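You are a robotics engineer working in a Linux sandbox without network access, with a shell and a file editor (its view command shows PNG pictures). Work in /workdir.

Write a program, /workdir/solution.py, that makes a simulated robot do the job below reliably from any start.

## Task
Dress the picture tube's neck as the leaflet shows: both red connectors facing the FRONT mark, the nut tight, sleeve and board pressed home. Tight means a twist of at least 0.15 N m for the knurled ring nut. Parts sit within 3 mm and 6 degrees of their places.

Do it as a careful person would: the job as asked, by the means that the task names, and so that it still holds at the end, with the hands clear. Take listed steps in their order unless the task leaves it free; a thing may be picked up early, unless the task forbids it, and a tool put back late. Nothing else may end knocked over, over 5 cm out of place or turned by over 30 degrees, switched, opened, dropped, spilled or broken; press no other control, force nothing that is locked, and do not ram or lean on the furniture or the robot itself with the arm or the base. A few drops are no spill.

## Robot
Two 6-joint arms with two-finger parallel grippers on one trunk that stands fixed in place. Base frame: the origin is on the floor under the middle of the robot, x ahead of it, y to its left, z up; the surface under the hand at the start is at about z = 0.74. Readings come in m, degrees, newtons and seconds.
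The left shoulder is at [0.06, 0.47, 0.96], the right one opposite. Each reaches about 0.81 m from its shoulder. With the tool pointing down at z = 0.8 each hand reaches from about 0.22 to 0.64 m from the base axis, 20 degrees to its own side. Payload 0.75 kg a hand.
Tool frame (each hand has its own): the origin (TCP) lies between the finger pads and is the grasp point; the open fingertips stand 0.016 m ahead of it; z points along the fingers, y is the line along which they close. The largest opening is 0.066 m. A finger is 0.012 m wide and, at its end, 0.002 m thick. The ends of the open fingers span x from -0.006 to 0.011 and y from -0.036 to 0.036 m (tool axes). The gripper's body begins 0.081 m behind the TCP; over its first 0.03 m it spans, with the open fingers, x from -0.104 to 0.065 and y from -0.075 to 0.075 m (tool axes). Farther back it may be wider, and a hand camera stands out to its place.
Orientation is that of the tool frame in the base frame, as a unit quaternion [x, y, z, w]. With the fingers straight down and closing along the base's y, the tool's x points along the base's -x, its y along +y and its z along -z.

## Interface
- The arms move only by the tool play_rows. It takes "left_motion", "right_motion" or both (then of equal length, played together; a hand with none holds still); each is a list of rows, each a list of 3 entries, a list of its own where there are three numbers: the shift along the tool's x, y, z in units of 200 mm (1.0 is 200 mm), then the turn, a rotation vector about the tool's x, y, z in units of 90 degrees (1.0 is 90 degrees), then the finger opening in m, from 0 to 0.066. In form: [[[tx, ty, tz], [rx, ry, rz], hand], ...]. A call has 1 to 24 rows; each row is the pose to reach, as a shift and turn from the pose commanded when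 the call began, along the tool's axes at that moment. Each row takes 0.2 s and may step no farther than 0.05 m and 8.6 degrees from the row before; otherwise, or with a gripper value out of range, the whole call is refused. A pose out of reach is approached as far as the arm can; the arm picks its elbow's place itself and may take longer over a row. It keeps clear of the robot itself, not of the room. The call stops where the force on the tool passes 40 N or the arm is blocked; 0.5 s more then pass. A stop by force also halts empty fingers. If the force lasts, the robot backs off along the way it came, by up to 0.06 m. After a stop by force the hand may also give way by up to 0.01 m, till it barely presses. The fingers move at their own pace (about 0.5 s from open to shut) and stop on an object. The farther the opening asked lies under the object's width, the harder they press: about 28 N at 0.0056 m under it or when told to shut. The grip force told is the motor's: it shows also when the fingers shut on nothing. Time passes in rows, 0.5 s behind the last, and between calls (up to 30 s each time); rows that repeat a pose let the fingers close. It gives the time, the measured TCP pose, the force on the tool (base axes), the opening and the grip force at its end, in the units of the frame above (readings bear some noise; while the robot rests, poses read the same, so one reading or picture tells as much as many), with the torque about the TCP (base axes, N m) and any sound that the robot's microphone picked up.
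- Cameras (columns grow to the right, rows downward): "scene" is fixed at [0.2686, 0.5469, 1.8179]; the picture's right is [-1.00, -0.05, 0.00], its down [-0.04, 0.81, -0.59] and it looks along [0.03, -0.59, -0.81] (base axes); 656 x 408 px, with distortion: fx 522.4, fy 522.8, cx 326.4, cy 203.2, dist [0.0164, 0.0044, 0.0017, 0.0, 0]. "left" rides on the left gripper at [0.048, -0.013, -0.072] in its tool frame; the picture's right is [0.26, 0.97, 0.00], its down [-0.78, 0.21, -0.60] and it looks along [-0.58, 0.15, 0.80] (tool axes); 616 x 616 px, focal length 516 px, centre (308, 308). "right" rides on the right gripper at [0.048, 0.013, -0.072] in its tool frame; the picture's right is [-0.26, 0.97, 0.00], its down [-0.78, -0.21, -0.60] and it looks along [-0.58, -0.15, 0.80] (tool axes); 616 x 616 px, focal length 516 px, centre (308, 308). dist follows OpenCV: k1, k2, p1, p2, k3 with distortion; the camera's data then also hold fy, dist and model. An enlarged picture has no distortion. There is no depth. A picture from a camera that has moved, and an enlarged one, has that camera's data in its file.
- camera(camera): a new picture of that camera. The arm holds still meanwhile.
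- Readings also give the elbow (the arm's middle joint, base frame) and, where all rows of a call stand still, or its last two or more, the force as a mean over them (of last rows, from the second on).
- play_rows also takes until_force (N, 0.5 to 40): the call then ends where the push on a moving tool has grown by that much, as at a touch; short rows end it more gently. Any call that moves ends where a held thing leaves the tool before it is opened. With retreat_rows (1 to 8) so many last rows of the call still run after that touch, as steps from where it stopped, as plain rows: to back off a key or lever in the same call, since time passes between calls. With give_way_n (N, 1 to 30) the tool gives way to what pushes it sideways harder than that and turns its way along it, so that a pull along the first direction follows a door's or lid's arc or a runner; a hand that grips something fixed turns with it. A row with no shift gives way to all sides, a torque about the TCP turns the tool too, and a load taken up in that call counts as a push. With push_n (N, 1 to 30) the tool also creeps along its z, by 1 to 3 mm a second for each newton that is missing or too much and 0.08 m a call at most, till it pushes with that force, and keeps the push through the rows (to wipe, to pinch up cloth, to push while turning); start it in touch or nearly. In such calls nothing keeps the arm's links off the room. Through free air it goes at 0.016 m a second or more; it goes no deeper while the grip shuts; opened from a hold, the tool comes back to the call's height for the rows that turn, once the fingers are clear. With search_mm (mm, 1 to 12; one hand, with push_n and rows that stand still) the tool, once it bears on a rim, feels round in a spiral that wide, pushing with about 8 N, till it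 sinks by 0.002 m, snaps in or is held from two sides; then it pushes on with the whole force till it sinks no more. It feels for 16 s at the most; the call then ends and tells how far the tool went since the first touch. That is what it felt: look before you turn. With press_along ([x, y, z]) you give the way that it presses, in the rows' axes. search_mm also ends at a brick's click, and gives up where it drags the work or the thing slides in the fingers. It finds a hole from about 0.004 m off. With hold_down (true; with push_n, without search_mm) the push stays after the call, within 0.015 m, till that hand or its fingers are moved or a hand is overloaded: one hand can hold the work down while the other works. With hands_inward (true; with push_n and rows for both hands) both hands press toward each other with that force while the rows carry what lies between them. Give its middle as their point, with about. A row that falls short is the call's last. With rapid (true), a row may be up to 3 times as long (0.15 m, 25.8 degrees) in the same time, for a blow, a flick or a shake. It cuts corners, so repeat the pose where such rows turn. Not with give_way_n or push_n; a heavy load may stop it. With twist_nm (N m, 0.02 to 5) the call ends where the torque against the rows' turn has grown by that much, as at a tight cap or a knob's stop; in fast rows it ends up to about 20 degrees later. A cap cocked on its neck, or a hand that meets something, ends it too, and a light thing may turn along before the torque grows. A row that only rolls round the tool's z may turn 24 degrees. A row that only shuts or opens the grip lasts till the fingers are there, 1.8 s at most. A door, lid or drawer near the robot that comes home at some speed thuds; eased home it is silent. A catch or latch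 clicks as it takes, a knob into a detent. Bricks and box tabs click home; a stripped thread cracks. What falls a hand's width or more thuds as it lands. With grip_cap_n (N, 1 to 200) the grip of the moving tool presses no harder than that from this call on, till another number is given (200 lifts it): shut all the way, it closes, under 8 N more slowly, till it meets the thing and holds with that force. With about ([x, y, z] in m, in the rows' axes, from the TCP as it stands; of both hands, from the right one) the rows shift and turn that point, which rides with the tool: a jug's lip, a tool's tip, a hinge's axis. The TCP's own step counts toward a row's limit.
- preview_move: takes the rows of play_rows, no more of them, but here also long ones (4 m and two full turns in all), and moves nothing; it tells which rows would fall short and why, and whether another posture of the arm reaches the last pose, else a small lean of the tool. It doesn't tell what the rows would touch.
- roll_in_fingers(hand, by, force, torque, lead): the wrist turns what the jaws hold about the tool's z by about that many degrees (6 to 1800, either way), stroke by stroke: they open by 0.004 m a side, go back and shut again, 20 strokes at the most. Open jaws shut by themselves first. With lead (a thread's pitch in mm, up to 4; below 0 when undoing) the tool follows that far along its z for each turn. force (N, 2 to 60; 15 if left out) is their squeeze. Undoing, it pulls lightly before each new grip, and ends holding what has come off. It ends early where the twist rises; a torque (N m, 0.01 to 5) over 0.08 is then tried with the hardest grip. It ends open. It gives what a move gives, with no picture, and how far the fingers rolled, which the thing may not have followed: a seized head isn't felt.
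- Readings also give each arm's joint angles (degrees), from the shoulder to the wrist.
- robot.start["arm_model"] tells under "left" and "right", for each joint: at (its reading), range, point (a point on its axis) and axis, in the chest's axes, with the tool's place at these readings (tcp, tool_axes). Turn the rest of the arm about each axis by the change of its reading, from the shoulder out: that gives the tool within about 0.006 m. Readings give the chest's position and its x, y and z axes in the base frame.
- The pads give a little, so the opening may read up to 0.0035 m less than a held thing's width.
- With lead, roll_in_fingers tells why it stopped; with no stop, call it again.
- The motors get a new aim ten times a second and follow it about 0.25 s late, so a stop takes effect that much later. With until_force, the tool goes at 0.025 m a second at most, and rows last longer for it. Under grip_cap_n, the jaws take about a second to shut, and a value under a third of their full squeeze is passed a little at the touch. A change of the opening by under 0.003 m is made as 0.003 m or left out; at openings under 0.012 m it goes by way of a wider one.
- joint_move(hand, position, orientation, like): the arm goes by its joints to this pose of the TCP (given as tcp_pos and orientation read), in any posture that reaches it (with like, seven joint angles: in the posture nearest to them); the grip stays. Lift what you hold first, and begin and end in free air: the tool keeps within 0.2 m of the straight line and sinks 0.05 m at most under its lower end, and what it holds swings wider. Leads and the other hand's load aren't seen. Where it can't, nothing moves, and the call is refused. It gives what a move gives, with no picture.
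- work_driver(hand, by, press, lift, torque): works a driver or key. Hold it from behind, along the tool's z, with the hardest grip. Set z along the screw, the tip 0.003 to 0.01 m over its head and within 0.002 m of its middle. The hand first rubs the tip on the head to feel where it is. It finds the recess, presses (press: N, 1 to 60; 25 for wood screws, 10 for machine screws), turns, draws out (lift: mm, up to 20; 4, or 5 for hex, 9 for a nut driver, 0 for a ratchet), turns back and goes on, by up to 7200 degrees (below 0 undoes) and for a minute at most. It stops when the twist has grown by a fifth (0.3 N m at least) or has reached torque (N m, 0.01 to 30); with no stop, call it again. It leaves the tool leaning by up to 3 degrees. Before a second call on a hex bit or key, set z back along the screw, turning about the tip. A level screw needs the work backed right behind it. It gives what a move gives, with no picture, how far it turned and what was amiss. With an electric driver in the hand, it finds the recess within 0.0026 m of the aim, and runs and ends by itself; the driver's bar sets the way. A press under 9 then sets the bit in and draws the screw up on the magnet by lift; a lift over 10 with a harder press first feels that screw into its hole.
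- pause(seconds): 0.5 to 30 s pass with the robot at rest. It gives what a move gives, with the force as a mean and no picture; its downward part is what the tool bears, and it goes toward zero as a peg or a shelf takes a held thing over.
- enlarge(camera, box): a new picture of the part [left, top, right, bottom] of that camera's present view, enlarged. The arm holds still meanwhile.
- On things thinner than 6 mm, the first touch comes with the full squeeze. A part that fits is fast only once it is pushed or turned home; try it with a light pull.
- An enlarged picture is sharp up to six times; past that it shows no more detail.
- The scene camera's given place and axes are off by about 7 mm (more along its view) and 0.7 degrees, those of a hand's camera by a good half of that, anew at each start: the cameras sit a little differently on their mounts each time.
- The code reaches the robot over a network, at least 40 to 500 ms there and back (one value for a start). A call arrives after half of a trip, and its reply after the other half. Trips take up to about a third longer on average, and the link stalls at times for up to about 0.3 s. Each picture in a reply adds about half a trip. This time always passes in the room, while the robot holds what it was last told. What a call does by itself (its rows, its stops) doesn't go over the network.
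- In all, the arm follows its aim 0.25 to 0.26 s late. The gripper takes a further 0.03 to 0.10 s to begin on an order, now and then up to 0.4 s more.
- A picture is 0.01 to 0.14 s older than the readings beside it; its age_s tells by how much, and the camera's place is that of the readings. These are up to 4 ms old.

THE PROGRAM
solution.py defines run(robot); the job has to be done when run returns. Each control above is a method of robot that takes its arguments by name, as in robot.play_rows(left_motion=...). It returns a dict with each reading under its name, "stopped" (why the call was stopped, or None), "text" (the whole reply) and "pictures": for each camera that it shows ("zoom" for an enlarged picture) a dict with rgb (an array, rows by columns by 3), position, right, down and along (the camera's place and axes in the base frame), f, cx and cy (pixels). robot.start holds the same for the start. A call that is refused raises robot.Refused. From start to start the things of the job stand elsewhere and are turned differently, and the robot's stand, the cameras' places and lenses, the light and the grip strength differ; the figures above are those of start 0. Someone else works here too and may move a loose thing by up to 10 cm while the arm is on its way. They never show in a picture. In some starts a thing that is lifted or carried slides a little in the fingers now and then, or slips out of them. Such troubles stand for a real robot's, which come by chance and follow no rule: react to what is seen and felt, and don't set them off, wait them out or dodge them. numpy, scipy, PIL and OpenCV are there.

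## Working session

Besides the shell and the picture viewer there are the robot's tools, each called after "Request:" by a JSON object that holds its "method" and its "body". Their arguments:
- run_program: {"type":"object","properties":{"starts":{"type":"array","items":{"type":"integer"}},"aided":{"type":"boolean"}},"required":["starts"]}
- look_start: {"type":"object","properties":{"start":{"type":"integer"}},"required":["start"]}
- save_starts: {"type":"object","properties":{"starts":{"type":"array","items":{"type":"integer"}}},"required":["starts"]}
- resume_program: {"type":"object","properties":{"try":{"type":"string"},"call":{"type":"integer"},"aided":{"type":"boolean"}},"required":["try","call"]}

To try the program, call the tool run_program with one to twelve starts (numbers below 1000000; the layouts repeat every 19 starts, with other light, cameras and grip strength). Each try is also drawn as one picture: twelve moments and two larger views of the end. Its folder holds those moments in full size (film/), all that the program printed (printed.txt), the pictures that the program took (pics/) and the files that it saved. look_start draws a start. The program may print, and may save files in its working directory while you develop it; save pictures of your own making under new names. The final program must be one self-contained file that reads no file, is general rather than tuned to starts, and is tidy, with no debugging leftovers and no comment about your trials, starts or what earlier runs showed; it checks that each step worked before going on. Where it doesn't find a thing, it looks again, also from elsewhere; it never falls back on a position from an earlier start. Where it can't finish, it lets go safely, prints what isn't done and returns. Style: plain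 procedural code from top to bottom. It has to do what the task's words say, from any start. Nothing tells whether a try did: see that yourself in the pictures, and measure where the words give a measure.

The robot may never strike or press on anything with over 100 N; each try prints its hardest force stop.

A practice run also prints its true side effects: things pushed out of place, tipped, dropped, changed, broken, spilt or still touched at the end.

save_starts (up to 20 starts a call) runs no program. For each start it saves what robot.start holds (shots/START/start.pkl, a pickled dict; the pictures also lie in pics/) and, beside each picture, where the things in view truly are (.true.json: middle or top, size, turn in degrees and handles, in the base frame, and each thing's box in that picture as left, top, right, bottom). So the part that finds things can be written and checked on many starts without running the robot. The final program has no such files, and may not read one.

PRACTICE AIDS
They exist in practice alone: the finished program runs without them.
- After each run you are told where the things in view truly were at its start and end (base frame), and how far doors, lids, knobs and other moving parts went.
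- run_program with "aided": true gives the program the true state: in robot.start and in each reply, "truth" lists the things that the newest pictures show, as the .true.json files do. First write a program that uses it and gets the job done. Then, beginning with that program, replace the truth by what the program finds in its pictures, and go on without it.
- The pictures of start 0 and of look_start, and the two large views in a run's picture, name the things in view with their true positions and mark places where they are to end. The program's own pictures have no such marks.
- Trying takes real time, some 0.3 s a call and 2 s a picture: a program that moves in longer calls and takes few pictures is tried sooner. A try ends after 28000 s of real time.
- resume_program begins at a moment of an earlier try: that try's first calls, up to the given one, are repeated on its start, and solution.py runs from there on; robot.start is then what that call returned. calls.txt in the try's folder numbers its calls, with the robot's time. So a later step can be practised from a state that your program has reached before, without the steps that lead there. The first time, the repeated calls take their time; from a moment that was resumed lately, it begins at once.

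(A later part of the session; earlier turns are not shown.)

```bash
cd /workdir; cat src/a_kin.py src/b_move.py
```

```text
import itertools

import cv2
import numpy as np
from scipy.linalg import block_diag
from scipy.spatial.transform import Rotation

UP = np.array([0.0, 0.0, 1.0])
HANDS = ("right", "left")
WIDE_OPEN = 0.066
REACH = 0.597
MAT = np.float32([59, 90, 85])

ARMS = {}
WORLD = {}


# ---------------------------------------------------------------- geometry and the arm's kinematics

def turn(vector):
    return Rotation.from_rotvec(vector).as_matrix()


def turn_of(matrix):
    return Rotation.from_matrix(matrix).as_rotvec()


def rz(angle):
    c, s = np.cos(angle), np.sin(angle)
    return np.array([[c, -s, 0], [s, c, 0], [0, 0, 1.0]])


def ry(angle):
    c, s = np.cos(angle), np.sin(angle)
    return np.array([[c, 0, s], [0, 1.0, 0], [-s, 0, c]])


def wrap(angle):
    return (angle + np.pi) % (2 * np.pi) - np.pi


def norm(vector):
    return np.linalg.norm(vector, axis=-1)


def yaw_of(R):
    return np.arctan2(R[1, 0], R[0, 0])


def relative(frame, pose):
    return (pose[0] - frame[0]) @ frame[1], frame[1].T @ pose[1]


def placed(frame, pose):
    return frame[0] + frame[1] @ pose[0], frame[1] @ pose[1]


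def upright(p, yaw=0.0):
    return p, rz(yaw)


def tilt_of(R):
    return np.arccos(np.clip(R[2, 2], -1, 1))


def nearest_turn(matrix):
    u, _, v = np.linalg.svd(matrix)
    return u @ v


def pointing(heading, lean):
    """Tool axes with the fingers down, the camera facing the heading and the fingertips leaning that way."""
    return rz(heading) @ ry(np.pi - lean)


def make_arm(start, hand):
    model, picture = start["arm_model"][hand], start["pictures"][hand]
    points = np.array(model["point"])
    side = 1.0 if hand == "right" else -1.0
    gaze = np.array([[-0.2560 * side, -0.7755, -0.5771], [0.9667, -0.2055 * side, -0.1527 * side], [0, -0.5969, 0.8023]])
    return dict(name=hand, side=side, shoulder=points[1] + np.round(start["chest position"], 3),
                upper=norm(points[3] - points[1]), fore=norm(points[5] - points[3]), hand=norm(model["tcp"] - points[5]),
                eye=np.array([0.0483, 0.01285 * side, -0.072]), gaze=nearest_turn(gaze), focal=picture["f"],
                size=picture["rgb"].shape[0], error=np.zeros(15), drift=np.zeros(3), slack=np.zeros(6), grip=WIDE_OPEN,
                gains=np.ones(3), knows_neck=False, load=None)


def forward(arm, q):
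    """TCP, tool axes, and each joint's axis and pivot."""
    waist = rz(q[0])
    upper = waist @ ry(q[1])
    fore = upper @ ry(q[2])
    rolled = fore @ rz(q[3])
    tool = rolled @ ry(q[4]) @ rz(q[5])
    elbow = arm["shoulder"] + arm["upper"] * upper[:, 2]
    wrist = elbow + arm["fore"] * fore[:, 2]
    axes = np.array([UP, waist[:, 1], waist[:, 1], fore[:, 2], rolled[:, 1], tool[:, 2]])
    pivots = np.array([arm["shoulder"], arm["shoulder"], elbow, wrist, wrist, wrist])
    return wrist + arm["hand"] * tool[:, 2], tool, axes, pivots


def inverse(arm, p, R):
    w = p - arm["hand"] * R[:, 2] - arm["shoulder"]
    a, b = arm["upper"], arm["fore"]
    waist = np.arctan2(w[1], w[0])
    elbow = np.arccos(min(1.0, (w @ w - a * a - b * b) / (2 * a * b)))
    shoulder = np.arctan2(np.hypot(w[0], w[1]), w[2]) - np.arctan2(b * np.sin(elbow), a + b * np.cos(elbow))
    M = (rz(waist) @ ry(shoulder + elbow)).T @ R
    return np.array([waist, shoulder, elbow, np.arctan2(M[1, 2], M[0, 2]),
                     np.arccos(np.clip(M[2, 2], -1, 1)), np.arctan2(M[2, 1], -M[2, 0])])


def as_true(arm, p, R):
    """Where the tool is when it reads (p, R). arm["error"]: joint offsets, camera shift, camera turn, base shift."""
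    p, R = forward(arm, inverse(arm, p, R) + arm["error"][:6])[:2]
    return p + arm["error"][12:], R


def as_read(arm, p, R):
    return forward(arm, inverse(arm, p - arm["error"][12:], R) - arm["error"][:6])[:2]


def camera_pose(arm, q):
    """The hand camera's place and axes at the read joint angles, and how they depend on arm["error"]."""
    error = arm["error"]
    p, R, axes, pivots = forward(arm, q + error[:6])
    eye = p + R @ (arm["eye"] + error[6:9])
    slope = np.zeros((6, 15))
    slope[:3, :6], slope[3:, :6] = np.cross(axes, eye - pivots).T, axes.T
    slope[:3, 6:9], slope[3:, 9:12], slope[:3, 12:] = R, R, np.eye(3)
    return eye + error[12:], R @ turn(error[9:12]) @ arm["gaze"], slope


def within_reach(arm, p, R, reach=REACH + 0.004):
    """R, leant as little as it takes for the wrist to reach."""
    for _ in range(80):
        w = p - arm["hand"] * R[:, 2] - arm["shoulder"] - arm["error"][12:]
        if norm(w) <= reach:
            break
        axis = np.cross(R[:, 2], w)
        R = turn(axis / norm(axis) * 0.015) @ R
    return R


# ---------------------------------------------------------------- moving and taking pictures

def note(reply):
    for hand, arm in ARMS.items():
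        if hand + "_tcp_pos" in reply:
            arm["read"] = np.array(reply[hand + "_tcp_pos"]), Rotation.from_quat(reply[hand + "_orientation"]).as_matrix()
            arm["opening"] = reply[hand + "_opening"]
            arm["force"], arm["torque"] = np.array(reply[hand + "_ft_force"]), np.array(reply[hand + "_torque"])
    WORLD["snapped"] |= "snap" in str(reply.get("heard"))
    say("HEARD", reply.get("heard"), reply.get("stopped"), reply.get("time")) if reply.get("heard") or reply.get("stopped") else None
    return reply


def where(arm):
    return as_true(arm, arm["read"][0] + arm["drift"], arm["read"][1])


def play_of(arm):
    """How far each joint's aim must lead before friction lets it follow. The shoulder's grows with its load."""
    p, R = arm["read"]
    return np.radians([0.08, 0.24 + norm((p - arm["hand"] * R[:, 2] - arm["shoulder"])[:2]), 0.17, 0.1, 0.15, 0.05])


def play(arm, poses, **options):
    """Command the tool through poses (as read), in rows short enough to be accepted."""
    path, (p, R) = [], arm["aim"]
    for goal_p, goal_R in poses:
        w = turn_of(goal_R @ R.T)
        n = int(max(1, np.ceil(norm(w) / 0.145), np.ceil(norm(goal_p - p) / 0.048)))
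        path += [(p + (goal_p - p) * k / n, turn(w * k / n) @ R) for k in range(1, n + 1)]
        p, R = goal_p, goal_R
    for first in range(0, len(path), 24):
        (p0, R0), part = arm["aim"], path[first:first + 24]
        rows = [[(R0.T @ (p - p0) / 0.2).tolist(), (turn_of(R0.T @ R) / (np.pi / 2)).tolist(), float(arm["grip"])]
                for p, R in part]
        reply = note(WORLD["robot"].play_rows(**{arm["name"] + "_motion": rows}, **options))
        joints = [inverse(arm, *pose) for pose in [arm["aim"]] + part]
        for change in wrap(np.diff(joints, axis=0)):
            arm["slack"] = np.clip(arm["slack"] + change, -play_of(arm), play_of(arm))
        arm["aim"] = arm["read"] if reply["stopped"] else part[-1]
        if reply["stopped"]:
            break
    return reply


def line(arm, a, b, step):
    """Poses along the straight line from a to b, turning the way that keeps the wrist off its stop."""
    qa, qb = (inverse(arm, p, within_reach(arm, p, R)) for p, R in (a, b))
    yaw = (qb[0] - qa[0]) - (qb[5] - qa[5])
    w = turn_of(rz(-yaw) @ b[1] @ a[1].T)
    n = int(max(1, np.ceil(norm(b[0] - a[0]) / step), np.ceil((abs(yaw) + norm(w)) / 0.12)))
    return [(a[0] + (b[0] - a[0]) * k / n, rz(yaw * k / n) @ turn(w * k / n) @ a[1]) for k in range(1, n + 1)]


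def move(arm, *goals, step=0.035, rest=1):
    """Go through the true poses in straight lines."""
    poses, last = [], as_true(arm, *arm["aim"])
    for goal in goals:
        poses += [as_read(arm, p, within_reach(arm, p, R)) for p, R in line(arm, last, goal, step)]
        last = goal
    stopped = play(arm, poses + poses[-1:] * rest)["stopped"]
    if stopped:
        raise LookupError(f"the {arm['name']} arm was stopped: {stopped}")


def tinted(rgb, gains):
    return np.clip(rgb * gains + 0.5, 0, 255).astype(np.uint8)


def balance(pictures):
    """Scale each camera's colours so that the mat, which fills most of its pictures, looks as in white light."""
    for arm in ARMS.values():
        own = [picture for picture in pictures if picture["arm"] is arm]
        pixels = np.concatenate([picture["rgb"][::4, ::4].reshape(-1, 3) for picture in own])
        arm["gains"] = MAT / np.median(pixels[(pixels[:, 0] < 0.92 * pixels[:, 1]) & (pixels[:, 1] > 30)], 0)
        for picture in own:
            picture["rgb"] = tinted(picture["rgb"], arm["gains"])


def picture_of(arm, reply):
    picture = next(iter(reply["pictures"].values()))
    R = nearest_turn(np.stack([picture["right"], picture["down"], picture["along"]], 1)) @ arm["gaze"].T
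    joints = inverse(arm, np.array(picture["position"]) - R @ arm["eye"], R)
    eye, axes, _ = camera_pose(arm, joints)
    arm["drift"] = forward(arm, joints)[0] - arm["read"][0]
    TRUTH[0] = reply.get("truth")  # dev
    return dict(arm=arm, joints=joints, eye=eye, axes=axes, rgb=tinted(picture["rgb"], arm["gains"]), f=picture["f"],
                centre=np.array([picture["cx"], picture["cy"]]), tool=as_true(arm, *forward(arm, joints)[:2]))


def photograph(arm):
    return picture_of(arm, WORLD["robot"].camera(camera=arm["name"]))


def close_up(arm, point, radius):
    """An enlarged picture of what lies within the radius of the point."""
    eye, axes, _ = camera_pose(arm, inverse(arm, *arm["read"]))
    seen, middle = (point - eye) @ axes, arm["size"] // 2
    half = int(np.clip(radius / max(seen[2], 0.02) * arm["focal"], middle / 6 + 1, middle))
    u, v = (int(c) for c in np.clip(seen[:2] / max(seen[2], 0.02) * arm["focal"] + middle, half, 2 * middle - half))
    return picture_of(arm, WORLD["robot"].enlarge(camera=arm["name"], box=[u - half, v - half, u + half, v + half]))


def project(picture, points):
    seen = (points - picture["eye"]) @ picture["axes"]
    return seen[..., :2] / np.maximum(seen[..., 2:], 1e-3) * picture["f"] + picture["centre"]


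def survey_pose(arm, x, inward, z, heading, lean):
    p = np.array([x, arm["shoulder"][1] + arm["side"] * inward, z])
    return p, pointing(np.radians(heading) * arm["side"], np.radians(lean))


def park(arm):
    pose = survey_pose(arm, 0.28, -0.02, 1.10, 0, 0)
    if norm(as_true(arm, *arm["aim"])[0] - pose[0]) > 0.01:
        move(arm, pose)


SURVEY = np.array([(0.28, 0.00, 1.13, 15, -15), (0.28, 0.01, 1.15, 75, -15), (0.32, -0.08, 1.16, 85, -20), (0.45, 0.04, 1.16, 110, -20),
                   (0.40, 0.01, 1.15, 65, -10), (0.31, 0.18, 1.13, 80, -20), (0.27, 0.22, 1.06, 35, 20), (0.23, 0.19, 1.14, 10, -15),
                   (0.22, 0.35, 1.15, 10, -5), (0.27, 0.38, 1.06, -20, 15), (0.35, 0.21, 1.16, -55, -25)])
OTHER_SURVEY = SURVEY + (0.04, 0, -0.01, -30, 5)


def survey(poses):
    """Pictures of the table from both hands."""
    pictures = []
    for arm in ARMS.values():
        park(arm)
    for arm in ARMS.values():
        for pose in poses:
            move(arm, survey_pose(arm, *pose), rest=2)
            pictures.append(photograph(arm))
        park(arm)
    return pictures


def begin(robot):
    WORLD.clear()
    WORLD.update(robot=robot, snapped=False, done=[], loose={}, pegs={})
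    for hand in HANDS:
        ARMS[hand] = make_arm(robot.start, hand)
    note(robot.start)
    for arm in ARMS.values():
        arm["aim"] = arm["read"]
```

```bash
cd /workdir; cat src/c_cal.py src/d_see.py
```

```text
# ---------------------------------------------------------------- calibrating both arms from their own pictures

def landmarks(pictures):
    """Rows of (picture, landmark, u, v) for the marks that three or more pictures share."""
    sift, matcher, parent = cv2.SIFT_create(1500, contrastThreshold=0.015, enable_precise_upscale=True), cv2.BFMatcher(), {}

    def root(key):
        while parent.setdefault(key, key) != key:
            key = parent[key]
        return key

    for picture in pictures:
        if "spots" not in picture:
            spots, looks = sift.detectAndCompute(cv2.cvtColor(picture["rgb"], cv2.COLOR_RGB2GRAY), None)
            picture["spots"] = (np.array([s.pt for s in spots]).reshape(-1, 2) + 0.5 - picture["centre"]) / picture["f"]
            picture["looks"] = np.sqrt(looks / looks.sum(1, keepdims=True)) if len(spots) > 15 else None
            picture["matches"] = {}
    for (i, a), (j, b) in itertools.combinations(enumerate(pictures), 2):
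        if j not in a["matches"]:
            a["matches"][j] = []
            if a["looks"] is None or b["looks"] is None:
                continue
            pairs = np.array([(m.queryIdx, m.trainIdx) for m, n in matcher.knnMatch(a["looks"], b["looks"], k=2)
                              if m.distance < 0.75 * n.distance], int).reshape(-1, 2)
            pairs = pairs[norm(a["spots"][pairs[:, 0]] - b["spots"][pairs[:, 1]]) > 2 / a["f"]]
            if len(pairs) >= 14:
                agree = cv2.findEssentialMat(a["spots"][pairs[:, 0]], b["spots"][pairs[:, 1]], np.eye(3), cv2.RANSAC, 0.999, 1 / a["f"])[1]
                if agree is not None and agree.sum() >= 13:
                    a["matches"][j] = pairs[agree.ravel() > 0].tolist()
        for m, n in a["matches"][j]:
            parent[root((i, m))] = root((j, n))
    groups = {}
    for key in list(parent):
        groups.setdefault(root(key), []).append(key)
    shared = [g for g in groups.values() if len(g) >= 3 and len({i for i, _ in g}) == len(g)]
    return np.array([(i, k, *pictures[i]["spots"][m]) for k, g in enumerate(shared) for i, m in g]).reshape(-1, 4)


def summed(index, values, count):
    total = np.zeros((count,) + values.shape[1:])
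    np.add.at(total, index, values)
    return total


def calibrate(pictures):
    """Bundle adjustment of each arm's errors. Returns the landmarks' places."""
    rows, n, focal = landmarks(pictures), len(pictures), pictures[0]["f"]
    if len(rows) < 150:
        raise RuntimeError("the cameras see too little to calibrate the arms")
    spread = np.r_[np.radians([0.5, 0.5, 0.5, 4, 4, 4]), [0.004] * 3, np.radians([0.4] * 3), [0.004] * 3]
    prior = np.r_[spread, spread, np.tile([0.0002] * 3 + [np.radians(0.03)] * 3, n)] ** -2
    x = np.r_[ARMS[HANDS[0]]["error"], ARMS[HANDS[1]]["error"], np.zeros(6 * n)]

    def cameras():
        chain = np.c_[np.zeros((6 * n, 30)), np.eye(6 * n)]
        for k, hand in enumerate(HANDS):
            ARMS[hand]["error"] = x[15 * k:15 * k + 15].copy()
        for i, picture in enumerate(pictures):
            k, own = HANDS.index(picture["arm"]["name"]), x[30 + 6 * i:36 + 6 * i]
            eye, axes, chain[6 * i:6 * i + 6, 15 * k:15 * k + 15] = camera_pose(picture["arm"], picture["joints"])
            picture["eye"], picture["axes"] = eye + own[:3], turn(own[3:]) @ axes
        return np.array([p["eye"] for p in pictures]), np.array([p["axes"] for p in pictures]), chain

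    eyes, axes, chain = cameras()
    for gate, scale in ((90, 15), (30, 5), (10, 2), (3, 0.6), (1.2, 0.3)):
        view, mark, uv = rows[:, 0].astype(int), rows[:, 1].astype(int), rows[:, 2:]
        rays = np.einsum("nij,nj->ni", axes[view], np.c_[uv, np.ones(len(uv))])
        across = np.eye(3) - np.einsum("ni,nj->nij", rays, rays) / norm(rays)[:, None, None] ** 2
        A = summed(mark, across, mark[-1] + 1)
        points = np.linalg.solve(A + 1e-9 * np.eye(3), summed(mark, across @ eyes[view][..., None], len(A)))[..., 0]
        seen = np.einsum("ni,nij->nj", points[mark] - eyes[view], axes[view])
        good = (np.linalg.eigvalsh(A)[:, 0] > 0.01) & (np.abs(points[:, 2] - 0.85) < 0.25)
        good = good[mark] & (seen[:, 2] > 0.03) & (norm(seen[:, :2] / seen[:, 2:] - uv) * focal < gate)
        good &= np.bincount(mark, good)[mark] >= 3
        kept, mark = np.unique(mark[good], return_inverse=True)
        view, uv, points = view[good], uv[good], points[kept]
        if len(points) < 30:
            raise RuntimeError("the pictures do not agree well enough to calibrate the arms")
        for _ in range(6):
            d = points[mark] - eyes[view]
            seen = np.einsum("ni,nij->nj", d, axes[view])
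            miss = (seen[:, :2] / seen[:, 2:] - uv) * focal
            weight = (scale ** 2 + norm(miss) ** 2) ** -0.5
            lens = np.concatenate([np.broadcast_to(np.eye(2), (len(d), 2, 2)), -(seen[:, :2] / seen[:, 2:])[..., None]], 2)
            by_point = lens @ axes[view].transpose(0, 2, 1) * (focal * weight / seen[:, 2])[:, None, None]
            J = np.concatenate([-by_point, np.cross(by_point, d[:, None]), by_point, (miss * weight[:, None])[..., None]], 2)
            H = J.transpose(0, 2, 1) @ J
            of_view, of_point = summed(view, H, n), summed(mark, H, len(points))
            mixed = np.zeros((n, 6, len(points), 3))
            mixed[view, :, mark] = H[:, :6, 6:9]
            mixed = mixed.reshape(6 * n, len(points), 3)
            loose = np.linalg.inv(of_point[:, 6:9, 6:9] + 1e-3 * np.eye(3))
            spent = np.einsum("api,pij->apj", mixed, loose).reshape(6 * n, -1)
            reduced = block_diag(*of_view[:, :6, :6]) - spent @ mixed.reshape(6 * n, -1).T
            pull = of_view[:, :6, 9].ravel() - spent @ of_point[:, 6:9, 9].ravel()
            step = -np.linalg.solve(chain.T @ reduced @ chain + np.diag(prior), chain.T @ pull + prior * x)
            points -= np.einsum("pij,pj->pi", loose, of_point[:, 6:9, 9] + np.einsum("api,a->pi", mixed, chain @ step))
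            x += step
            eyes, axes, chain = cameras()
    return points


# ---------------------------------------------------------------- the parts, and finding them in pictures
# Each part's frame lies in the middle of its underside, x toward its front. Model sizes are in mm.

def circle(colour, radius, z, inward=False, centre=(0, 0), count=72, side=0):
    """A face's round edge: points, directions off the face and along the edge. side 1 or -1: its near or far half only."""
    a = np.arange(count) * 2 * np.pi / count
    out = np.c_[np.cos(a), np.sin(a), 0 * a]
    return dict(colour=colour, at=(out * radius + [*centre, z]) / 1000, off=-out if inward else out, along=np.cross(UP, out), side=side)


def outline(colour, corners, z, angle=0, count=12, side=0):
    """A face's straight edges through corners listed counter-clockwise."""
    corners = np.c_[corners, np.full(len(corners), z)] @ rz(np.radians(angle)).T / 1000
    share = np.linspace(0.15, 0.85, count)[:, None]
    along = np.repeat(np.diff(corners, axis=0), count, 0)
    along /= norm(along)[:, None]
    return dict(colour=colour, at=np.concatenate([a + share * (b - a) for a, b in zip(corners, corners[1:])]),
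                off=np.cross(along, UP), along=along, side=side)


def box(x0, x1, y):
    return [(x0, -y), (x1, -y), (x1, y), (x0, y), (x0, -y)]


def patch(x0, x1, y, z, angles=(0,)):
    grid = np.array([(x, w, z) for x in np.linspace(x0, x1, 3) for w in np.linspace(-y, y, 9)]) / 1000
    return np.concatenate([grid @ rz(np.radians(a)).T for a in angles])


def magnet_ring(colour, seat):
    return dict(height=0.004, face=0.004, radius=0.031, rests=0.018, seat=seat, entry=(-0.034, -0.040),
                width=0.044, room=0.016, pinch=0.0047, bite=0.004, turns=[3, 4, 5, 7] + [np.inf] * 11 + [6, 2, 1, 0],
                bands=[(colour, 16.5, 20.5, 0.3, 1), (colour, 0, 12, 0.6, 0), (colour, 26, 32, 0.6, 0.1)],
                front=(colour, patch(24.5, 29.5, 2.5, 4, (-25, 25))),
                edges=[circle(colour, 21.9, 0, side=1), circle(colour, 21.9, 4, side=-1),
                       circle(colour, 15.1, 0, True, side=1), circle(colour, 15.1, 4, True, side=-1)]
                + [outline(colour, box(23, 30.3, 3.0)[:4], z, a, 10, side) for a in (-25, 25) for z, side in ((0.4, 1), (3.6, -1))])


# In the leaflet's order. face: height of the face that is searched for; rests: its support's height over the mat;
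# seat: its place under the top of the tube's cap; entry: where it meets an edge on the way there, and is past it;
# width, room, pinch, bite: the width gripped, the extra opening, the height gripped at, and how far the fingertips go past it;
# turns: the cost of a grip turned 0, 10, ... 180 degrees against the part; bands: colour, radii, and its worst and best share there.
PARTS = {
    "yoke": dict(height=0.047, face=0.047, radius=0.031, rests=0, seat=-0.113, entry=(-0.013, -0.028),
                 width=0.044, room=0.016, pinch=0.041, bite=0.008, turns=[3, 4, 5, 7, 10, 40, 40, 40, 20, 10, 20, 40, 40, 40, 40, 5, 2, 1, 0],
                 bands=[("white", 13.5, 20.5, 0.4, 1), ("white", 0, 9, 1.3, 0), ("white", 26, 32, 0.6, 0), ("red", 22, 32, -0.04, 0.06)],
                 front=("red", patch(23.5, 26.5, 11.5, 46)),
                 edges=[circle("white", 21.9, 47), circle("white", 11.6, 47, True), outline("red", box(20.3, 27.3, 12.5)[:4], 46, count=20)]),
    "sleeve": dict(height=0.032, face=0.010, radius=0.021, rests=0, seat=-0.066, entry=(-0.013, -0.028),
                   width=0.0286, room=0.016, pinch=0.022, bite=0.009, turns=[0] * 19,
                   bands=[("black", 0, 19, 0.5, 1), ("black", 25, 32, 0.7, 0), ("mat", 25, 34, -0.1, 0.5)],
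                   edges=[circle("black", 20.5, 0, side=1), circle("black", 20.5, 10, side=-1), circle("black", 13.5, 32, side=-1),
                          circle("rim", 11.4, 32, True)]),
    "orange ring": magnet_ring("orange", -0.057),
    "blue ring": magnet_ring("blue", -0.053),
    "green ring": magnet_ring("green", -0.049),
    "nut": dict(height=0.011, face=0.011, radius=0.021, rests=0, seat=-0.045, entry=(-0.034, -0.039),
                width=0.041, room=0.014, pinch=0.007, bite=0.004, turns=[0] * 19,
                bands=[("white", 16, 19.5, 0.3, 1), ("white", 0, 12, 0.7, 0), ("white", 25, 31, 0.5, 0)],
                edges=[circle("white", 20.5, 11), circle("white", 14.8, 11, True)]),
    "board": dict(height=0.028, face=0.028, radius=0.038, rests=0, seat=-0.012, entry=(0, -0.004),
                  width=0.028, room=0.012, pinch=0.025, bite=0.004, turns=[0, 15, 30] + [np.inf] * 5 + [45, 30, 45] + [np.inf] * 5 + [30, 15, 0],
                  bands=[("white", 0, 12, 0.4, 1), ("white", 19, 25, 0.6, 0), ("red", 16, 28, 0, 0.07), ("green", 16, 30, -0.04, 0.12)],
                  front=("red", patch(18, 22, 11, 21)),
                  edges=[outline("steel", box(-15, 11, 13), 28), outline("red", box(16.2, 22.8, 11.8), 20.8, side=-1),
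                         outline("red", box(16, 23, 12), 13, side=1)]
                  + [circle("white", 3.15, 13, centre=(x, y), count=16) for x in (-21, 21) for y in (-24, 24)]),
}
TUBE_HEIGHT = 0.206
LABEL = dict(front=None, edges=[outline("red", box(71, 87, 35), -198, count=16)])
# Each colour with its white taken out, and how much white a highlight may add to it.
HUES = {"red": ((1, 0.02, 0), 0.6), "orange": ((1, 0.35, 0), 0.4), "blue": ((0, 0.32, 1), 0.6), "green": ((0, 1, 0.16), 0.6)}


def ramp(value, low, high):
    return np.clip((value - low) / (high - low), 0, 1)


def likeness(rgb, colour):
    """How well pixels fit a named colour, from 0 to 1."""
    red, green, blue = rgb[..., 0], rgb[..., 1], rgb[..., 2]
    most, least = np.maximum(np.maximum(red, green), blue), np.minimum(np.minimum(red, green), blue)
    if colour == "white":
        return ramp(least, 55, 80) * ramp(least / (most + 1), 0.62, 0.72) * ramp(red / (green + 1), 0.75, 0.85)
    if colour == "steel":
        return ramp(least, 25, 40) * ramp(least / (most + 1), 0.62, 0.72)
    if colour in ("black", "rim"):
        return ramp(most, 110, 85) * ramp(0.85 * most - least, 8, 3)
    if colour == "mat":
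        return ramp(norm(rgb / (red + green + blue + 1)[..., None] - MAT / MAT.sum()), 0.07, 0.04) * ramp(most, 30, 50)
    hue, (wanted, palest) = (rgb - least[..., None]) / (most - least + 1)[..., None], HUES[colour]
    return ramp(norm(hue - np.float32(wanted)), 0.22, 0.14) * ramp(least / (most + 1), palest, palest - 0.1) * ramp(most, 18, 32)


def colours_at(picture, points):
    """The picture's colours at a grid of points, and which of them it shows at all."""
    uv = np.clip(project(picture, points) - 0.5, -9, 9999).astype(np.float32)
    inside = (uv >= 0).all(-1) & (uv <= np.array(picture["rgb"].shape[1::-1]) - 1).all(-1)
    return cv2.remap(picture["rgb"].astype(np.float32), uv[..., 0], uv[..., 1], cv2.INTER_LINEAR), inside


def search(model, pictures, pose, span, cell):
    """Slide the model's pattern over the plane of its face around the pose. Returns the best pose and its votes."""
    p, R = pose
    xs, ys = (np.arange(-s - 0.035, s + 0.035, cell) for s in np.broadcast_to(span, 2))
    grid = p + np.stack(np.broadcast_arrays(xs[:, None], ys, model["face"]), -1) @ R.T
    steps = np.arange(-round(0.035 / cell), round(0.035 / cell) + 1) * cell * 1000
    radii, votes = np.hypot(steps[:, None], steps), 0
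    for picture in pictures:
        (rgb, inside), score = colours_at(picture, grid), 1
        shown = {band[0]: likeness(rgb, band[0]) for band in model["bands"]}
        for colour, inner, outer, bad, good in model["bands"]:
            kernel = ((radii >= inner) & (radii <= outer)).astype(np.float32)
            share = np.where(inside, shown[colour], 0.3 * (good < bad)).astype(np.float32)
            score = score * ramp(cv2.filter2D(share, -1, kernel / kernel.sum()), bad, good)
        votes = votes + score
    margin = len(steps) // 2
    votes = votes[margin:-margin, margin:-margin]
    i, j = np.unravel_index(votes.argmax(), votes.shape)
    return (p + R @ [xs[i + margin], ys[j + margin], 0], R), votes[i, j]


def spun(model, pictures, pose):
    """The pose, turned about its axis to where the pictures show the part's front."""
    if "front" not in model:
        return pose
    colour, points = model["front"]
    turns = np.array([pose[1] @ rz(a) for a in np.radians(np.arange(0, 360, 2))])
    grid = pose[0] + points @ turns.transpose(0, 2, 1)
    return pose[0], turns[sum(likeness(colours_at(picture, grid)[0], colour).mean(1) ** 2 for picture in pictures).argmax()]


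def edge_planes(edge, picture, p, R, reach):
    """Look across a model edge for the real one. Returns its model points and the planes of sight they should lie in."""
    at, off, along = p + edge["at"] @ R.T, edge["off"] @ R.T, edge["along"] @ R.T
    sight = at - picture["eye"]
    step = max(0.7 * norm(sight).mean() / picture["f"], reach / 25)
    n = int(reach / step) + 6
    points = at[:, None] + off[:, None] * (np.arange(-n, n + 1) * step)[:, None]
    samples = [colours_at(picture, points + along[:, None] * step * k) for k in (-2, -1, 0, 1, 2)]
    rgb = np.mean([s[0] for s in samples], 0)
    use = samples[2][1].all(1) & (edge["side"] * np.sum(off * sight, 1) <= 0)
    face = rgb[use, n - 1 - min(int(0.0009 / step), n - 1)]
    face = face[likeness(face, edge["colour"]) > 0.5]
    if len(face) < 4:
        return np.zeros((0, 3)), np.zeros((0, 3)), np.zeros(0)
    own = likeness(cv2.blur(rgb, (3, 1)), edge["colour"])
    rgb, face = np.sqrt(rgb + 2), np.sqrt(np.median(face, 0) + 2)
    means = cv2.blur(rgb, (3, 1))
    inner, outer = means[:, 1:-5], means[:, 5:-1]
    contrast = norm(inner - outer)
    if edge["colour"] in ("white", "rim"):
        contrast *= np.sum(inner - outer, -1) > 0
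    border = own[:, :-6] * (1 if edge["colour"] == "rim" else 1 - own[:, 6:])
    alike = np.exp(-(norm(means[:, :-6] - face) / 2.5) ** 2) * (0.5 if edge["side"] else 1)
    score = np.minimum(contrast, 4) * np.maximum(alike, 0.8 * border) + 0.05 * contrast
    best, rows = score.argmax(1), np.arange(len(at))
    window = np.clip(best[:, None] + np.arange(-3, 4), 0, contrast.shape[1] - 1)
    slope = norm(np.diff(rgb[:, 2:-2], axis=1))
    slope = (slope[:, 1:] + slope[:, :-1])[rows[:, None], window] ** 2
    shift = ((slope * window).sum(1) / (slope.sum(1) + 1e-9) + 3 - n) * step
    use &= score[rows, best] > (0.7 if edge["colour"] == "rim" else 1.3)
    normal = np.cross(sight + off * shift[:, None], along)
    normal /= norm(normal)[:, None]
    return (at - p)[use], normal[use], np.sum(normal * sight, 1)[use]


def fit(model, pictures, pose, lift=0.003, tilt=0.001):
    """Fit the model's edges to the pictures; lift and tilt say how far height and lean may stray from the pose.
    Returns the pose and the share of edge points that agree with it."""
    p, R = pose
    prior = np.array([0.02, 0.02, lift, tilt, tilt, 0.5 if "front" in model else 0.001]) ** -2
    for reach in (0.004, 0.003, 0.002, 0.0012, 0.0008):
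        found = [edge_planes(edge, picture, p, R, reach) for edge in model["edges"] for picture in pictures]
        lever, normal, miss = (np.concatenate(column) for column in zip(*found))
        J, x = np.c_[normal, np.cross(lever, normal)], np.zeros(6)
        strayed = np.r_[p - pose[0], turn_of(R @ pose[1].T)]
        for scale in reach * np.array([0.6, 0.4, 0.3, 0.2, 0.15, 0.15]):
            weight = (1 + ((miss + J @ x) / scale) ** 2) ** -2 / (2 * scale) ** 2
            x = -np.linalg.solve(J.T @ (J * weight[:, None]) + np.diag(prior), J.T @ (weight * miss) + prior * strayed)
        p, R = p + x[:3], turn(x[3:]) @ R
    expected = len(pictures) * sum(len(edge["at"]) / (1 + abs(edge["side"])) for edge in model["edges"])
    return (p, R), np.sum(np.abs(miss + J @ x) < 0.0003) / expected


def best_fit(model, picture, guesses, lift, tilt):
    """The best fit that the guesses lead to; they are tried in turn till one is good."""
    best = (None, -1)
    for guess in guesses:
        best = max(best, fit(model, [picture], guess, lift, tilt), key=lambda found: found[1])
        if best[1] > 0.55:
            break
    other = spun(model, [picture], best[0])
    if norm(turn_of(other[1] @ best[0][1].T)) > 0.04:
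        best = max(best, fit(model, [picture], other, lift, tilt), key=lambda found: found[1])
    return best
```

```bash
cd /workdir; cat src/e_plan.py src/f_find.py
```

```text
# ---------------------------------------------------------------- choosing grips that are in reach and clear of things

TRAVEL = 0.295
HEADINGS = np.radians(np.arange(0, 360, 10))
LEANS = np.radians([0, 7, 14, 21, 28, 35, 42, -10, -20, -30])
LOW_LIMITS, HIGH_LIMITS = np.radians([-120, -60, 0, -100, 15, -160]), np.radians([120, 68.5, 135, 100, 120, 160])


def gripper_points(opening):
    """Points on the fingers, their rail, the camera, the bracket opposite and the wrist, in the tool frame."""
    points = [(x * (0.006 + 0.022 * s), side * (opening / 2 + y * (0.003 + 0.016 * s)), 0.016 - 0.058 * s)
              for s in (0, 0.2, 0.5, 1) for x in (-1, 1) for y in (0, 1) for side in (-1, 1)]
    points += [(x, y, z) for x in (-0.024, 0.024) for y in np.linspace(-0.075, 0.075, 7) for z in (-0.065, -0.1)]
    points += [(x, y, -0.068) for x in (0.045, 0.068) for y in (-0.025, 0.025)]
    points += [(x, y, -0.094) for x in (-0.112, -0.085, -0.055) for y in (-0.027, 0, 0.027)]
    points += [(0.04 * np.cos(a), 0.04 * np.sin(a), z) for z in (-0.135, -0.19) for a in np.arange(6) * np.pi / 3]
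    return np.array(points)


def on_peg(name, pose):
    return PARTS[name]["rests"] and abs(pose[0][2] - WORLD["table"] - PARTS[name]["rests"]) < 0.005 and tilt_of(pose[1]) < 0.1


def floor_under(name, pose):
    return pose[0][2] - PARTS[name]["width"] / 2 * np.sin(tilt_of(pose[1]))


def obstacles(but, neck=True):
    """Each obstacle is what lies under a rounded rectangle: its middle, axes, half sizes and corner radius."""
    (cap, axes), table, pegs = WORLD["tube"], WORLD["table"], list(WORLD["pegs"].values())
    foot = np.r_[cap[:2], table]
    things = [(np.array([-0.3, 0, 0.835]), np.eye(3), 0.485, 1.0, 0), (foot + 0.010 * UP, axes, 0.090, 0.108, 0),
              (foot + 0.042 * UP, axes, 0.042, 0.107, 0), (foot + 0.065 * UP, axes, 0.040, 0.060, 0.028),
              (foot + 0.088 * UP, axes, 0.015, 0.030, 0.035)] + WORLD["leaflet"]
    if neck:
        things += [(cap, axes, 0, 0, 0.014)]
        things += [(cap + (PARTS[name]["seat"] + PARTS[name]["height"]) * UP, axes, 0, 0, PARTS[name]["radius"]) for name in WORLD["done"]]
    for name, (p, R) in WORLD["loose"].items():
        top, model = p + PARTS[name]["height"] * UP, PARTS[name]
        if name != but:
            things += [(top, R, 0, 0, 0.022), (top + 0.024 * R[:, 0], R, 0.003, 0.012, 0.003)] if model["rests"] else [(top, R, 0, 0, model["radius"])]
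    for peg in pegs:
        row = rz(np.arctan2(*(pegs[0] - pegs[-1])[1::-1]))
        things += [(peg + 0.003 * UP, row, 0, 0, 0.012), (peg - 0.003 * UP, row, 0, 0, 0.015), (peg - 0.013 * UP, row, 0.03, 0.034, 0)]
    return [np.array(column) for column in zip(*things)]


def clearance(points, things):
    middle, axes, half_x, half_y, radius = things
    local = (points - middle[:, None]) @ axes
    beside = np.hypot(np.maximum(np.abs(local[..., 0]) - half_x[:, None], 0), np.maximum(np.abs(local[..., 1]) - half_y[:, None], 0))
    return np.hypot(np.maximum(beside - radius[:, None], 0), np.maximum(local[..., 2], 0)).min()


def stretch(arm, p, R):
    return norm(p - arm["hand"] * R[:, 2] - arm["shoulder"] - arm["error"][12:])


def strain(arm, p, R):
    """The cost of a posture: it grows near full stretch and near a straight wrist, and is infinite out of reach."""
    if stretch(arm, p, R) > REACH or norm((p - arm["hand"] * R[:, 2] - arm["shoulder"])[:2]) < 0.12:
        return np.inf
    q = inverse(arm, p, R)
    if (q < LOW_LIMITS).any() or (q > HIGH_LIMITS).any():
        return np.inf
    return 8 * ramp(stretch(arm, p, R), 0.57, REACH) + 20 * ramp(q[4], 0.6, 0.26) + 20 * ramp(abs(q[3]), 1.0, 1.75)


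def overhead(arm, p, R):
    """The pose at travelling height over p, drawn in toward the shoulder as far as its reach needs."""
    top = np.r_[p[:2], max(p[2], WORLD["table"] + TRAVEL)]
    inward = np.r_[(arm["shoulder"] - top + arm["hand"] * R[:, 2])[:2], 0]
    while stretch(arm, top, R) > REACH - 0.004 and norm(top - p) < 0.5:
        top = top + inward / norm(inward) * 0.004
    return top, R


def grip_pose(name, pose, hand_turn, lean):
    """The tool's pose that pinches a part at that pose, turned and leant against it; a ring on its peg is taken deeper."""
    R, model = pointing(hand_turn, lean), PARTS[name]
    pinch = model["pinch"] + 0.005 * abs(np.sin(lean))
    if on_peg(name, pose):
        pinch -= 0.0027
    return placed(pose, (pinch * UP - (0.016 - model["bite"]) * R[:, 2], R))


def way_in(arm, p, R):
    """From travelling height to a grip: overhead, the pose to look from, and just above the part."""
    look = p - 0.06 * R[:, 2]
    return [overhead(arm, look, R), (look, R), (p + 0.022 * UP, R)]


def way_out(arm, p, R):
    """From a grip straight up as far as the arm reaches, then to travelling height."""
    rise = 0.035
    while rise < 0.15 and stretch(arm, p + (rise + 0.02) * UP, R) < REACH - 0.004:
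        rise += 0.02
    return [(p + rise * UP, R), overhead(arm, p + rise * UP, R)]


def swept(points, poses):
    """Where points that ride with the tool (given in the base's axes) pass on a path without turns."""
    places = np.concatenate([np.linspace(a[0], b[0], 2 + int(norm(a[0] - b[0]) / 0.03)) for a, b in zip(poses, poses[1:])])
    return (places[:, None] + points).reshape(-1, 3)


def path_cost(arm, name, poses, things):
    """How awkward a path is; infinite where it is out of reach or the arm touches something."""
    cost = max(strain(arm, *pose) for pose in poses)
    if np.isinf(cost):
        return cost
    hand = gripper_points(PARTS[name]["width"] + PARTS[name]["room"]) @ poses[0][1].T
    pivots = forward(arm, inverse(arm, *min(poses, key=lambda pose: pose[0][2])))[3]
    forearm = np.linspace(pivots[2], pivots[3], 10) + arm["error"][12:]
    gap = min(clearance(swept(hand, poses), things), clearance(forearm, things) - 0.045)
    return cost + np.interp(gap, (0, 0.003, 0.02), (200, 20, 0)) if gap > 0 else np.inf


def grip_cost(arm, name, pose, hand_turn, lean, things):
    """The cost of gripping a part at this pose and lifting it away. What it rests on is no obstacle, but a floor."""
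    model, grip, floor = PARTS[name], grip_pose(name, pose, hand_turn, lean), floor_under(name, pose)
    if np.isinf(strain(arm, *grip)):
        return np.inf
    things, out = [column[things[0][:, 2] > floor + 0.004] for column in things], way_out(arm, *grip)
    rim = pose[0] + model["radius"] * np.c_[np.cos(HEADINGS), np.sin(HEADINGS), 0 * HEADINGS][::3]
    under = floor - (gripper_points(model["width"] + model["room"]) @ grip[1][2]).min() - grip[0][2]
    if under > 0.005 or clearance(swept(rim - grip[0], out), things) < 0.008:
        return np.inf
    return path_cost(arm, name, way_in(arm, *grip) + [grip] + out, things) + np.degrees(abs(lean)) * 0.2 + 20 * ramp(under, 0.002, 0.005)


def table_costs(arm, name, pose, things):
    return np.array([[grip_cost(arm, name, pose, hand_turn, lean, things) for lean in LEANS] for hand_turn in HEADINGS])


def neck_costs(arm, name):
    """The cost of bringing a part down over the neck, by heading and lean."""
    costs, things = np.full((len(HEADINGS), len(LEANS)), np.inf), obstacles(name, neck=False)
    for (i, heading), (j, lean) in itertools.product(enumerate(HEADINGS), enumerate(LEANS)):
        if arm["knows_neck"] and 0 <= lean < 0.7:
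            path = [grip_pose(name, upright(WORLD["tube"][0] + z * UP), heading, lean) for z in (0.014, PARTS[name]["seat"])]
            costs[i, j] = path_cost(arm, name, path, things) + np.degrees(lean) * 0.5
    return costs


def free_spots(name):
    """Bare places on the mat, well apart, where a part can be set down for a new grip, each with a cost near the mat's edge."""
    things, spots = obstacles(name), []
    grid = np.stack(np.broadcast_arrays(np.arange(0.1, 0.7, 0.01)[:, None], np.arange(-0.6, 0.6, 0.01), WORLD["table"]), -1)
    mat = (sum(likeness(colours_at(picture, grid)[0], "mat") for picture in WORLD["pictures"]) > 1).astype(np.uint8)
    bare = grid[(cv2.distanceTransform(mat, cv2.DIST_L2, 5) > 4.4) & (grid[..., 0] < 0.53) & (np.abs(grid[..., 1]) < 0.41)]
    border = cv2.convexHull(grid[mat > 0][:, :2].astype(np.float32))
    for spot in sorted(bare, key=lambda spot: max(norm((spot - arm["shoulder"])[:2]) for arm in ARMS.values())):
        apart = 0.04 + 0.004 * len(spots)
        if all(norm(spot - other) > apart for other in spots) and clearance(spot[None], things) > PARTS[name]["radius"] + 0.022:
            spots.append(spot)
    return spots, np.array([30 * ramp(cv2.pointPolygonTest(border, spot[:2], True), 0.12, 0.05) for spot in spots])


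def by_turn(costs):
    """Costs by heading and lean, laid out by the part's yaw, the hand's turn against the part, and lean."""
    steps = np.arange(len(HEADINGS))
    return np.asarray(costs)[..., (steps[:, None] + steps) % len(steps), :]


def turn_costs(name):
    return np.array(PARTS[name]["turns"], float)[np.round(np.abs(wrap(HEADINGS)) / HEADINGS[1]).astype(int), None]


def mounting_costs(name):
    """The cost of mounting by hand, the part's yaw, the hand's turn against the part, and lean."""
    costs = by_turn([neck_costs(arm, name) for arm in ARMS.values()]) + np.where(turn_costs(name) > 10, np.inf, 0)
    if "front" in PARTS[name]:
        costs[:, np.abs(wrap(HEADINGS - yaw_of(WORLD["tube"][1]))) > HEADINGS[1] / 2] = np.inf
    return costs


def best_leg(name, costs, spots):
    """The arm, its turn against the part and its lean, where the part goes (None for the neck) and the hand's heading there."""
    if np.isinf(costs.min()):
        raise RuntimeError(f"there is no free way to take the {name} to the neck")
    hand, spot, yaw, hand_turn, lean = np.unravel_index(costs.argmin(), costs.shape)
    return dict(arm=ARMS[HANDS[hand]], turn=HEADINGS[hand_turn], lean=LEANS[lean], spot=spots[spot],
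                heading=HEADINGS[yaw] + HEADINGS[hand_turn], cost=costs.min())


def plan(name):
    """The next leg of the part's cheapest way onto the neck, with up to three stops on the mat for a new grip."""
    things, grips = obstacles(name), turn_costs(name)
    here = np.array([table_costs(arm, name, WORLD["loose"][name], things) + grips for arm in ARMS.values()])
    ends = at_neck = mounting_costs(name)[:, None]
    spots, risks = [], []
    if (here + at_neck.min((1, 2))).min() > (70 if PARTS[name]["rests"] else 45):
        spots, risks = free_spots(name)
    if spots:
        there = by_turn([[table_costs(arm, name, upright(spot), things) for spot in spots] for arm in ARMS.values()])
        for _ in range(3):
            onward = (there + grips + ends.min((1, 2))[:, None, None]).min((0, 3, 4)) + risks[:, None] + 30
            ends = np.concatenate([at_neck, there + onward[..., None, None]], 1)
    return best_leg(name, here[:, None, None] + ends, [None] + spots)


# ---------------------------------------------------------------- taking stock

def find_leaflet(points):
    """The leaflet as an obstacle: the plane through the raised landmarks away from the tube."""
    raised = points[(points[:, 2] > WORLD["table"] + 0.05) & (points[:, 0] > 0.3) & (norm((points - WORLD["tube"][0])[:, :2]) > 0.13)]
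    best, random = raised[:0], np.random.default_rng(0)
    for _ in range(300 if len(raised) > 20 else 0):
        a, b, c = raised[random.choice(len(raised), 3, replace=False)]
        normal = np.cross(b - a, c - a)
        best = max(best, raised[np.abs((raised - a) @ normal) < 0.004 * norm(normal)], key=len)
    if len(best) < 20:
        return []
    middle = best.mean(0)
    normal = np.linalg.svd(best - middle, full_matrices=False)[2][2]
    normal *= np.sign(normal[2])
    side = np.cross(UP, normal) / norm(normal[:2])
    slope, across = np.cross(normal, side), (best - middle) @ side
    middle = middle + side * (across.max() + across.min()) / 2 + slope * (WORLD["table"] + 0.133 - middle[2]) / slope[2]
    return [(middle, np.c_[side, slope, normal], max(0.43 - np.ptp(across) / 2, 0.22), 0.158, 0)]


def look_at(arm, point, heading, lean, distance):
    """A pose that has the point that far ahead of the fingers, leant further where the reach needs it."""
    R = within_reach(dict(arm, hand=arm["hand"] + distance), point, pointing(heading, lean), REACH - 0.012)
    return point - distance * R[:, 2], R


def find_cradle(pictures, table):
    """The tube's pose (top of the cap, x toward FRONT), from the red label on the cradle that covers the mat."""
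    xs, ys, steps = np.arange(0.15, 0.7, 0.003), np.arange(-0.5, 0.5, 0.003), np.arange(-54, 55) * 0.003
    grid = np.stack(np.broadcast_arrays(xs[:, None], ys, table + 0.008), -1)
    red, mat = (sum(likeness(colours_at(picture, grid)[0], colour) for picture in pictures) for colour in ("red", "mat"))
    best = (0.6, None)
    for angle in np.radians(np.arange(0, 360, 3)):
        x, y, _ = np.moveaxis(np.stack(np.broadcast_arrays(steps[:, None], steps, 0), -1) @ rz(angle), -1, 0)
        label, outside = (np.abs(x - 0.079) < 0.008) & (np.abs(y) < 0.035), np.maximum(np.abs(x) - 0.09, np.abs(y) - 0.108)
        body, margin = outside < 0, (outside > 0) & (outside < 0.015)
        score = cv2.filter2D(ramp(red, 0.5, 2), -1, label / label.sum())
        score += cv2.filter2D(ramp(mat, 2, 5), -1, margin / margin.sum() - 2 * body / body.sum())
        i, j = np.unravel_index(score.argmax(), score.shape)
        if score[i, j] > best[0]:
            best = score[i, j], (np.array([xs[i], ys[j], table + TUBE_HEIGHT]), rz(angle))
    if best[1] is None:
        raise RuntimeError("the cradle's FRONT mark is not in view")
    say("cradle score", best[0])
    return fit(LABEL, pictures, best[1])[0]


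def find_cap(pictures, tube):
    """The middle of the cap's top, from the red top of its key in close pictures."""
    offset, rays = tube[1] @ [0.0085, 0, -0.001], []
    key = tube[0] + offset
    for picture in pictures:
        pixel = norm(key - picture["eye"]) / picture["f"]
        stats, middles = cv2.connectedComponentsWithStats((likeness(picture["rgb"].astype(np.float32), "red") > 0.5).astype(np.uint8))[2:]
        for area, middle in zip(stats[:, 4] * pixel ** 2, middles + 0.5):
            if 1.5e-6 < area < 6e-6 and norm(middle - project(picture, key)) * pixel < 0.010:
                ray = picture["axes"] @ np.r_[middle - picture["centre"], picture["f"]]
                rays.append((np.eye(3) - np.outer(ray, ray) / (ray @ ray), picture["eye"]))
    if len(rays) < 3:
        raise RuntimeError("the key on the tube's cap is not in view")
    for scale in (0.01, 0.002, 0.0005, 0.0003):
        weights = [1 / (scale ** 2 + norm(across @ (key - eye)) ** 2) for across, eye in rays]
        key = np.linalg.solve(sum(w * across for w, (across, _) in zip(weights, rays)),
                              sum(w * across @ eye for w, (across, eye) in zip(weights, rays)))
    say("cap rays", [round(norm(across @ (key - eye)) * 1000, 2) for across, eye in rays])
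    return key - offset


def view_cap(arm, cap):
    """Plain and enlarged pictures of the cap from several sides."""
    bearing, plain, close = np.arctan2(*(cap - arm["shoulder"])[1::-1]), [], []
    for swing, lean, distance in ((-60, 0, 0.07), (-35, 25, 0.06), (0, 30, 0.10), (40, 20, 0.07), (65, -5, 0.09), (0, 0, 0.05), (-30, -12, 0.10)):
        p, R = look_at(arm, cap, bearing + np.radians(swing) * arm["side"], np.radians(lean), distance)
        move(arm, (np.r_[p[:2], max(p[2], cap[2] + 0.08)], R), (p, R), rest=3)
        plain.append(photograph(arm))
        close.append(close_up(arm, cap, 0.022))
    move(arm, overhead(arm, *where(arm)))
    park(arm)
    return plain, close


def likely_places(name, pictures, levels):
    """Where the pictures best show the part standing at each of these heights, with the votes; the best first."""
    planes = [upright(np.array([0.45, 0, WORLD["table"] + z])) for z in levels]
    return sorted((search(PARTS[name], pictures, plane, (0.28, 0.68), 0.002) for plane in planes), key=lambda found: -found[1])


def enter(name, pose):
    WORLD["loose"][name] = pose
    if on_peg(name, pose):
        WORLD["pegs"][name] = pose[0]


def find_parts(pictures, names):
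    """Enter the places of those parts that the pictures show standing on the mat or on a peg."""
    WORLD["pictures"] = pictures
    for name in names:
        pose, votes = likely_places(name, pictures, {0, PARTS[name]["rests"]})[0]
        say("found", name, pose[0].round(3), "votes %.1f" % votes)
        if votes > 1.6:
            enter(name, spun(PARTS[name], pictures, pose))


def close_views(point, radius):
    """Enlarged pictures of a place from well different sides, taken at travelling height."""
    arm, poses, pictures = min(ARMS.values(), key=lambda arm: norm(arm["shoulder"] - point)), [], []
    for heading, lean in itertools.product(HEADINGS, np.radians([-30, -15, 0, 15])):
        R = pointing(heading, lean)
        p, gaze = point - R @ arm["eye"], R @ arm["gaze"][:, 2]
        p = p + gaze * (WORLD["table"] + TRAVEL - p[2]) / gaze[2]
        if strain(arm, p, R) < 15 and p[0] > 0.15 and -0.15 < arm["side"] * (p - arm["shoulder"])[1] < 0.5:
            poses.append((p, R, gaze))
    arm["grip"], gazes = WIDE_OPEN, [UP]
    for _ in range(4 if poses else 0):
        p, R, gaze = max(poses, key=lambda pose: min(norm(pose[2] - other) for other in gazes) - 0.5 * pose[2][2])
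        move(arm, (p, R), rest=3)
        pictures.append(close_up(arm, point, radius))
        gazes.append(gaze)
    park(arm)
    return pictures


def leaning_pose(model, views, place):
    """The pose that best fits the views of a part that may lean or be raised, and how well it does."""
    fits = []
    for R in [np.eye(3)] + [turn(0.35 * rz(a)[:, 0]) for a in np.arange(8) * np.pi / 4]:
        found = [search(model, views, (place + z * UP, R), 0.02, 0.001) for z in np.arange(-0.012, 0.025, 0.004)]
        fits.append(fit(model, views, spun(model, views, max(found, key=lambda f: f[1])[0]), 0.01, 0.3))
    best = max(fits, key=lambda f: f[1])
    return max(best, fit(model, views, spun(model, views, best[0]), 0.01, 0.3), key=lambda f: f[1])


def find_stray(name, pictures):
    """Look closely at the likeliest places of a part that was moved or has fallen, and enter it where it is seen."""
    model, tried = PARTS[name], [WORLD["tube"][0]]
    for (place, _), votes in likely_places(name, pictures, (0, 0.009, 0.018, 0.04, 0.06)):
        if votes < 0.1 or min(norm((place - other)[:2]) for other in tried) < 0.03:
            continue
        tried.append(place)
        views = close_views(place + model["face"] * UP, model["radius"] + 0.025)
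        (p, R), agree = leaning_pose(model, views, place) if views else (upright(place), 0)
        show(model, views[0], (p, R), name)
        say("stray", name, place.round(3), "votes %.1f" % votes, p.round(4), "tilt %.0f agree %.2f" % (np.degrees(tilt_of(R)), agree))
        if agree > 0.24:
            return enter(name, (p, R) if tilt_of(R) > 0.1 else upright(p, yaw_of(R)))


def take_stock():
    """Survey the table with both hands, calibrate them, and find the tube, the leaflet and the parts."""
    pictures = survey(SURVEY)
    balance(pictures)
    heights = calibrate(pictures)[:, 2]
    WORLD["table"] = np.percentile(heights[np.abs(heights - 0.74) < 0.03], 12)
    cap, axes = find_cradle(pictures, WORLD["table"])
    arms, views = sorted(ARMS.values(), key=lambda arm: norm(arm["shoulder"] - cap)), []
    for arm in arms:
        if arm is arms[0] or norm((arm["shoulder"] - cap)[:2]) < 0.66:
            plain, close = view_cap(arm, cap)
            pictures += plain
            views.append(close)
            arm["knows_neck"] = True
    points = calibrate(pictures)
    for picture in sum(views, []):
        picture["eye"], picture["axes"], _ = camera_pose(picture["arm"], picture["joints"])
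    axes = rz(yaw_of(fit(LABEL, pictures, (find_cap(views[0], (cap, axes)), axes))[0][1]))
    caps = [find_cap(close, (cap, axes)) for close in views]
    arms[-1]["error"][12:] += caps[0] - caps[-1]
    say("cap", caps[0], round(np.degrees(yaw_of(axes)), 1), "other", ((caps[0] - caps[-1]) * 1000).round(1))
    WORLD.update(tube=(caps[0], axes), table=caps[0][2] - TUBE_HEIGHT)
    WORLD["leaflet"] = find_leaflet(points)
    find_parts(pictures, PARTS)
```

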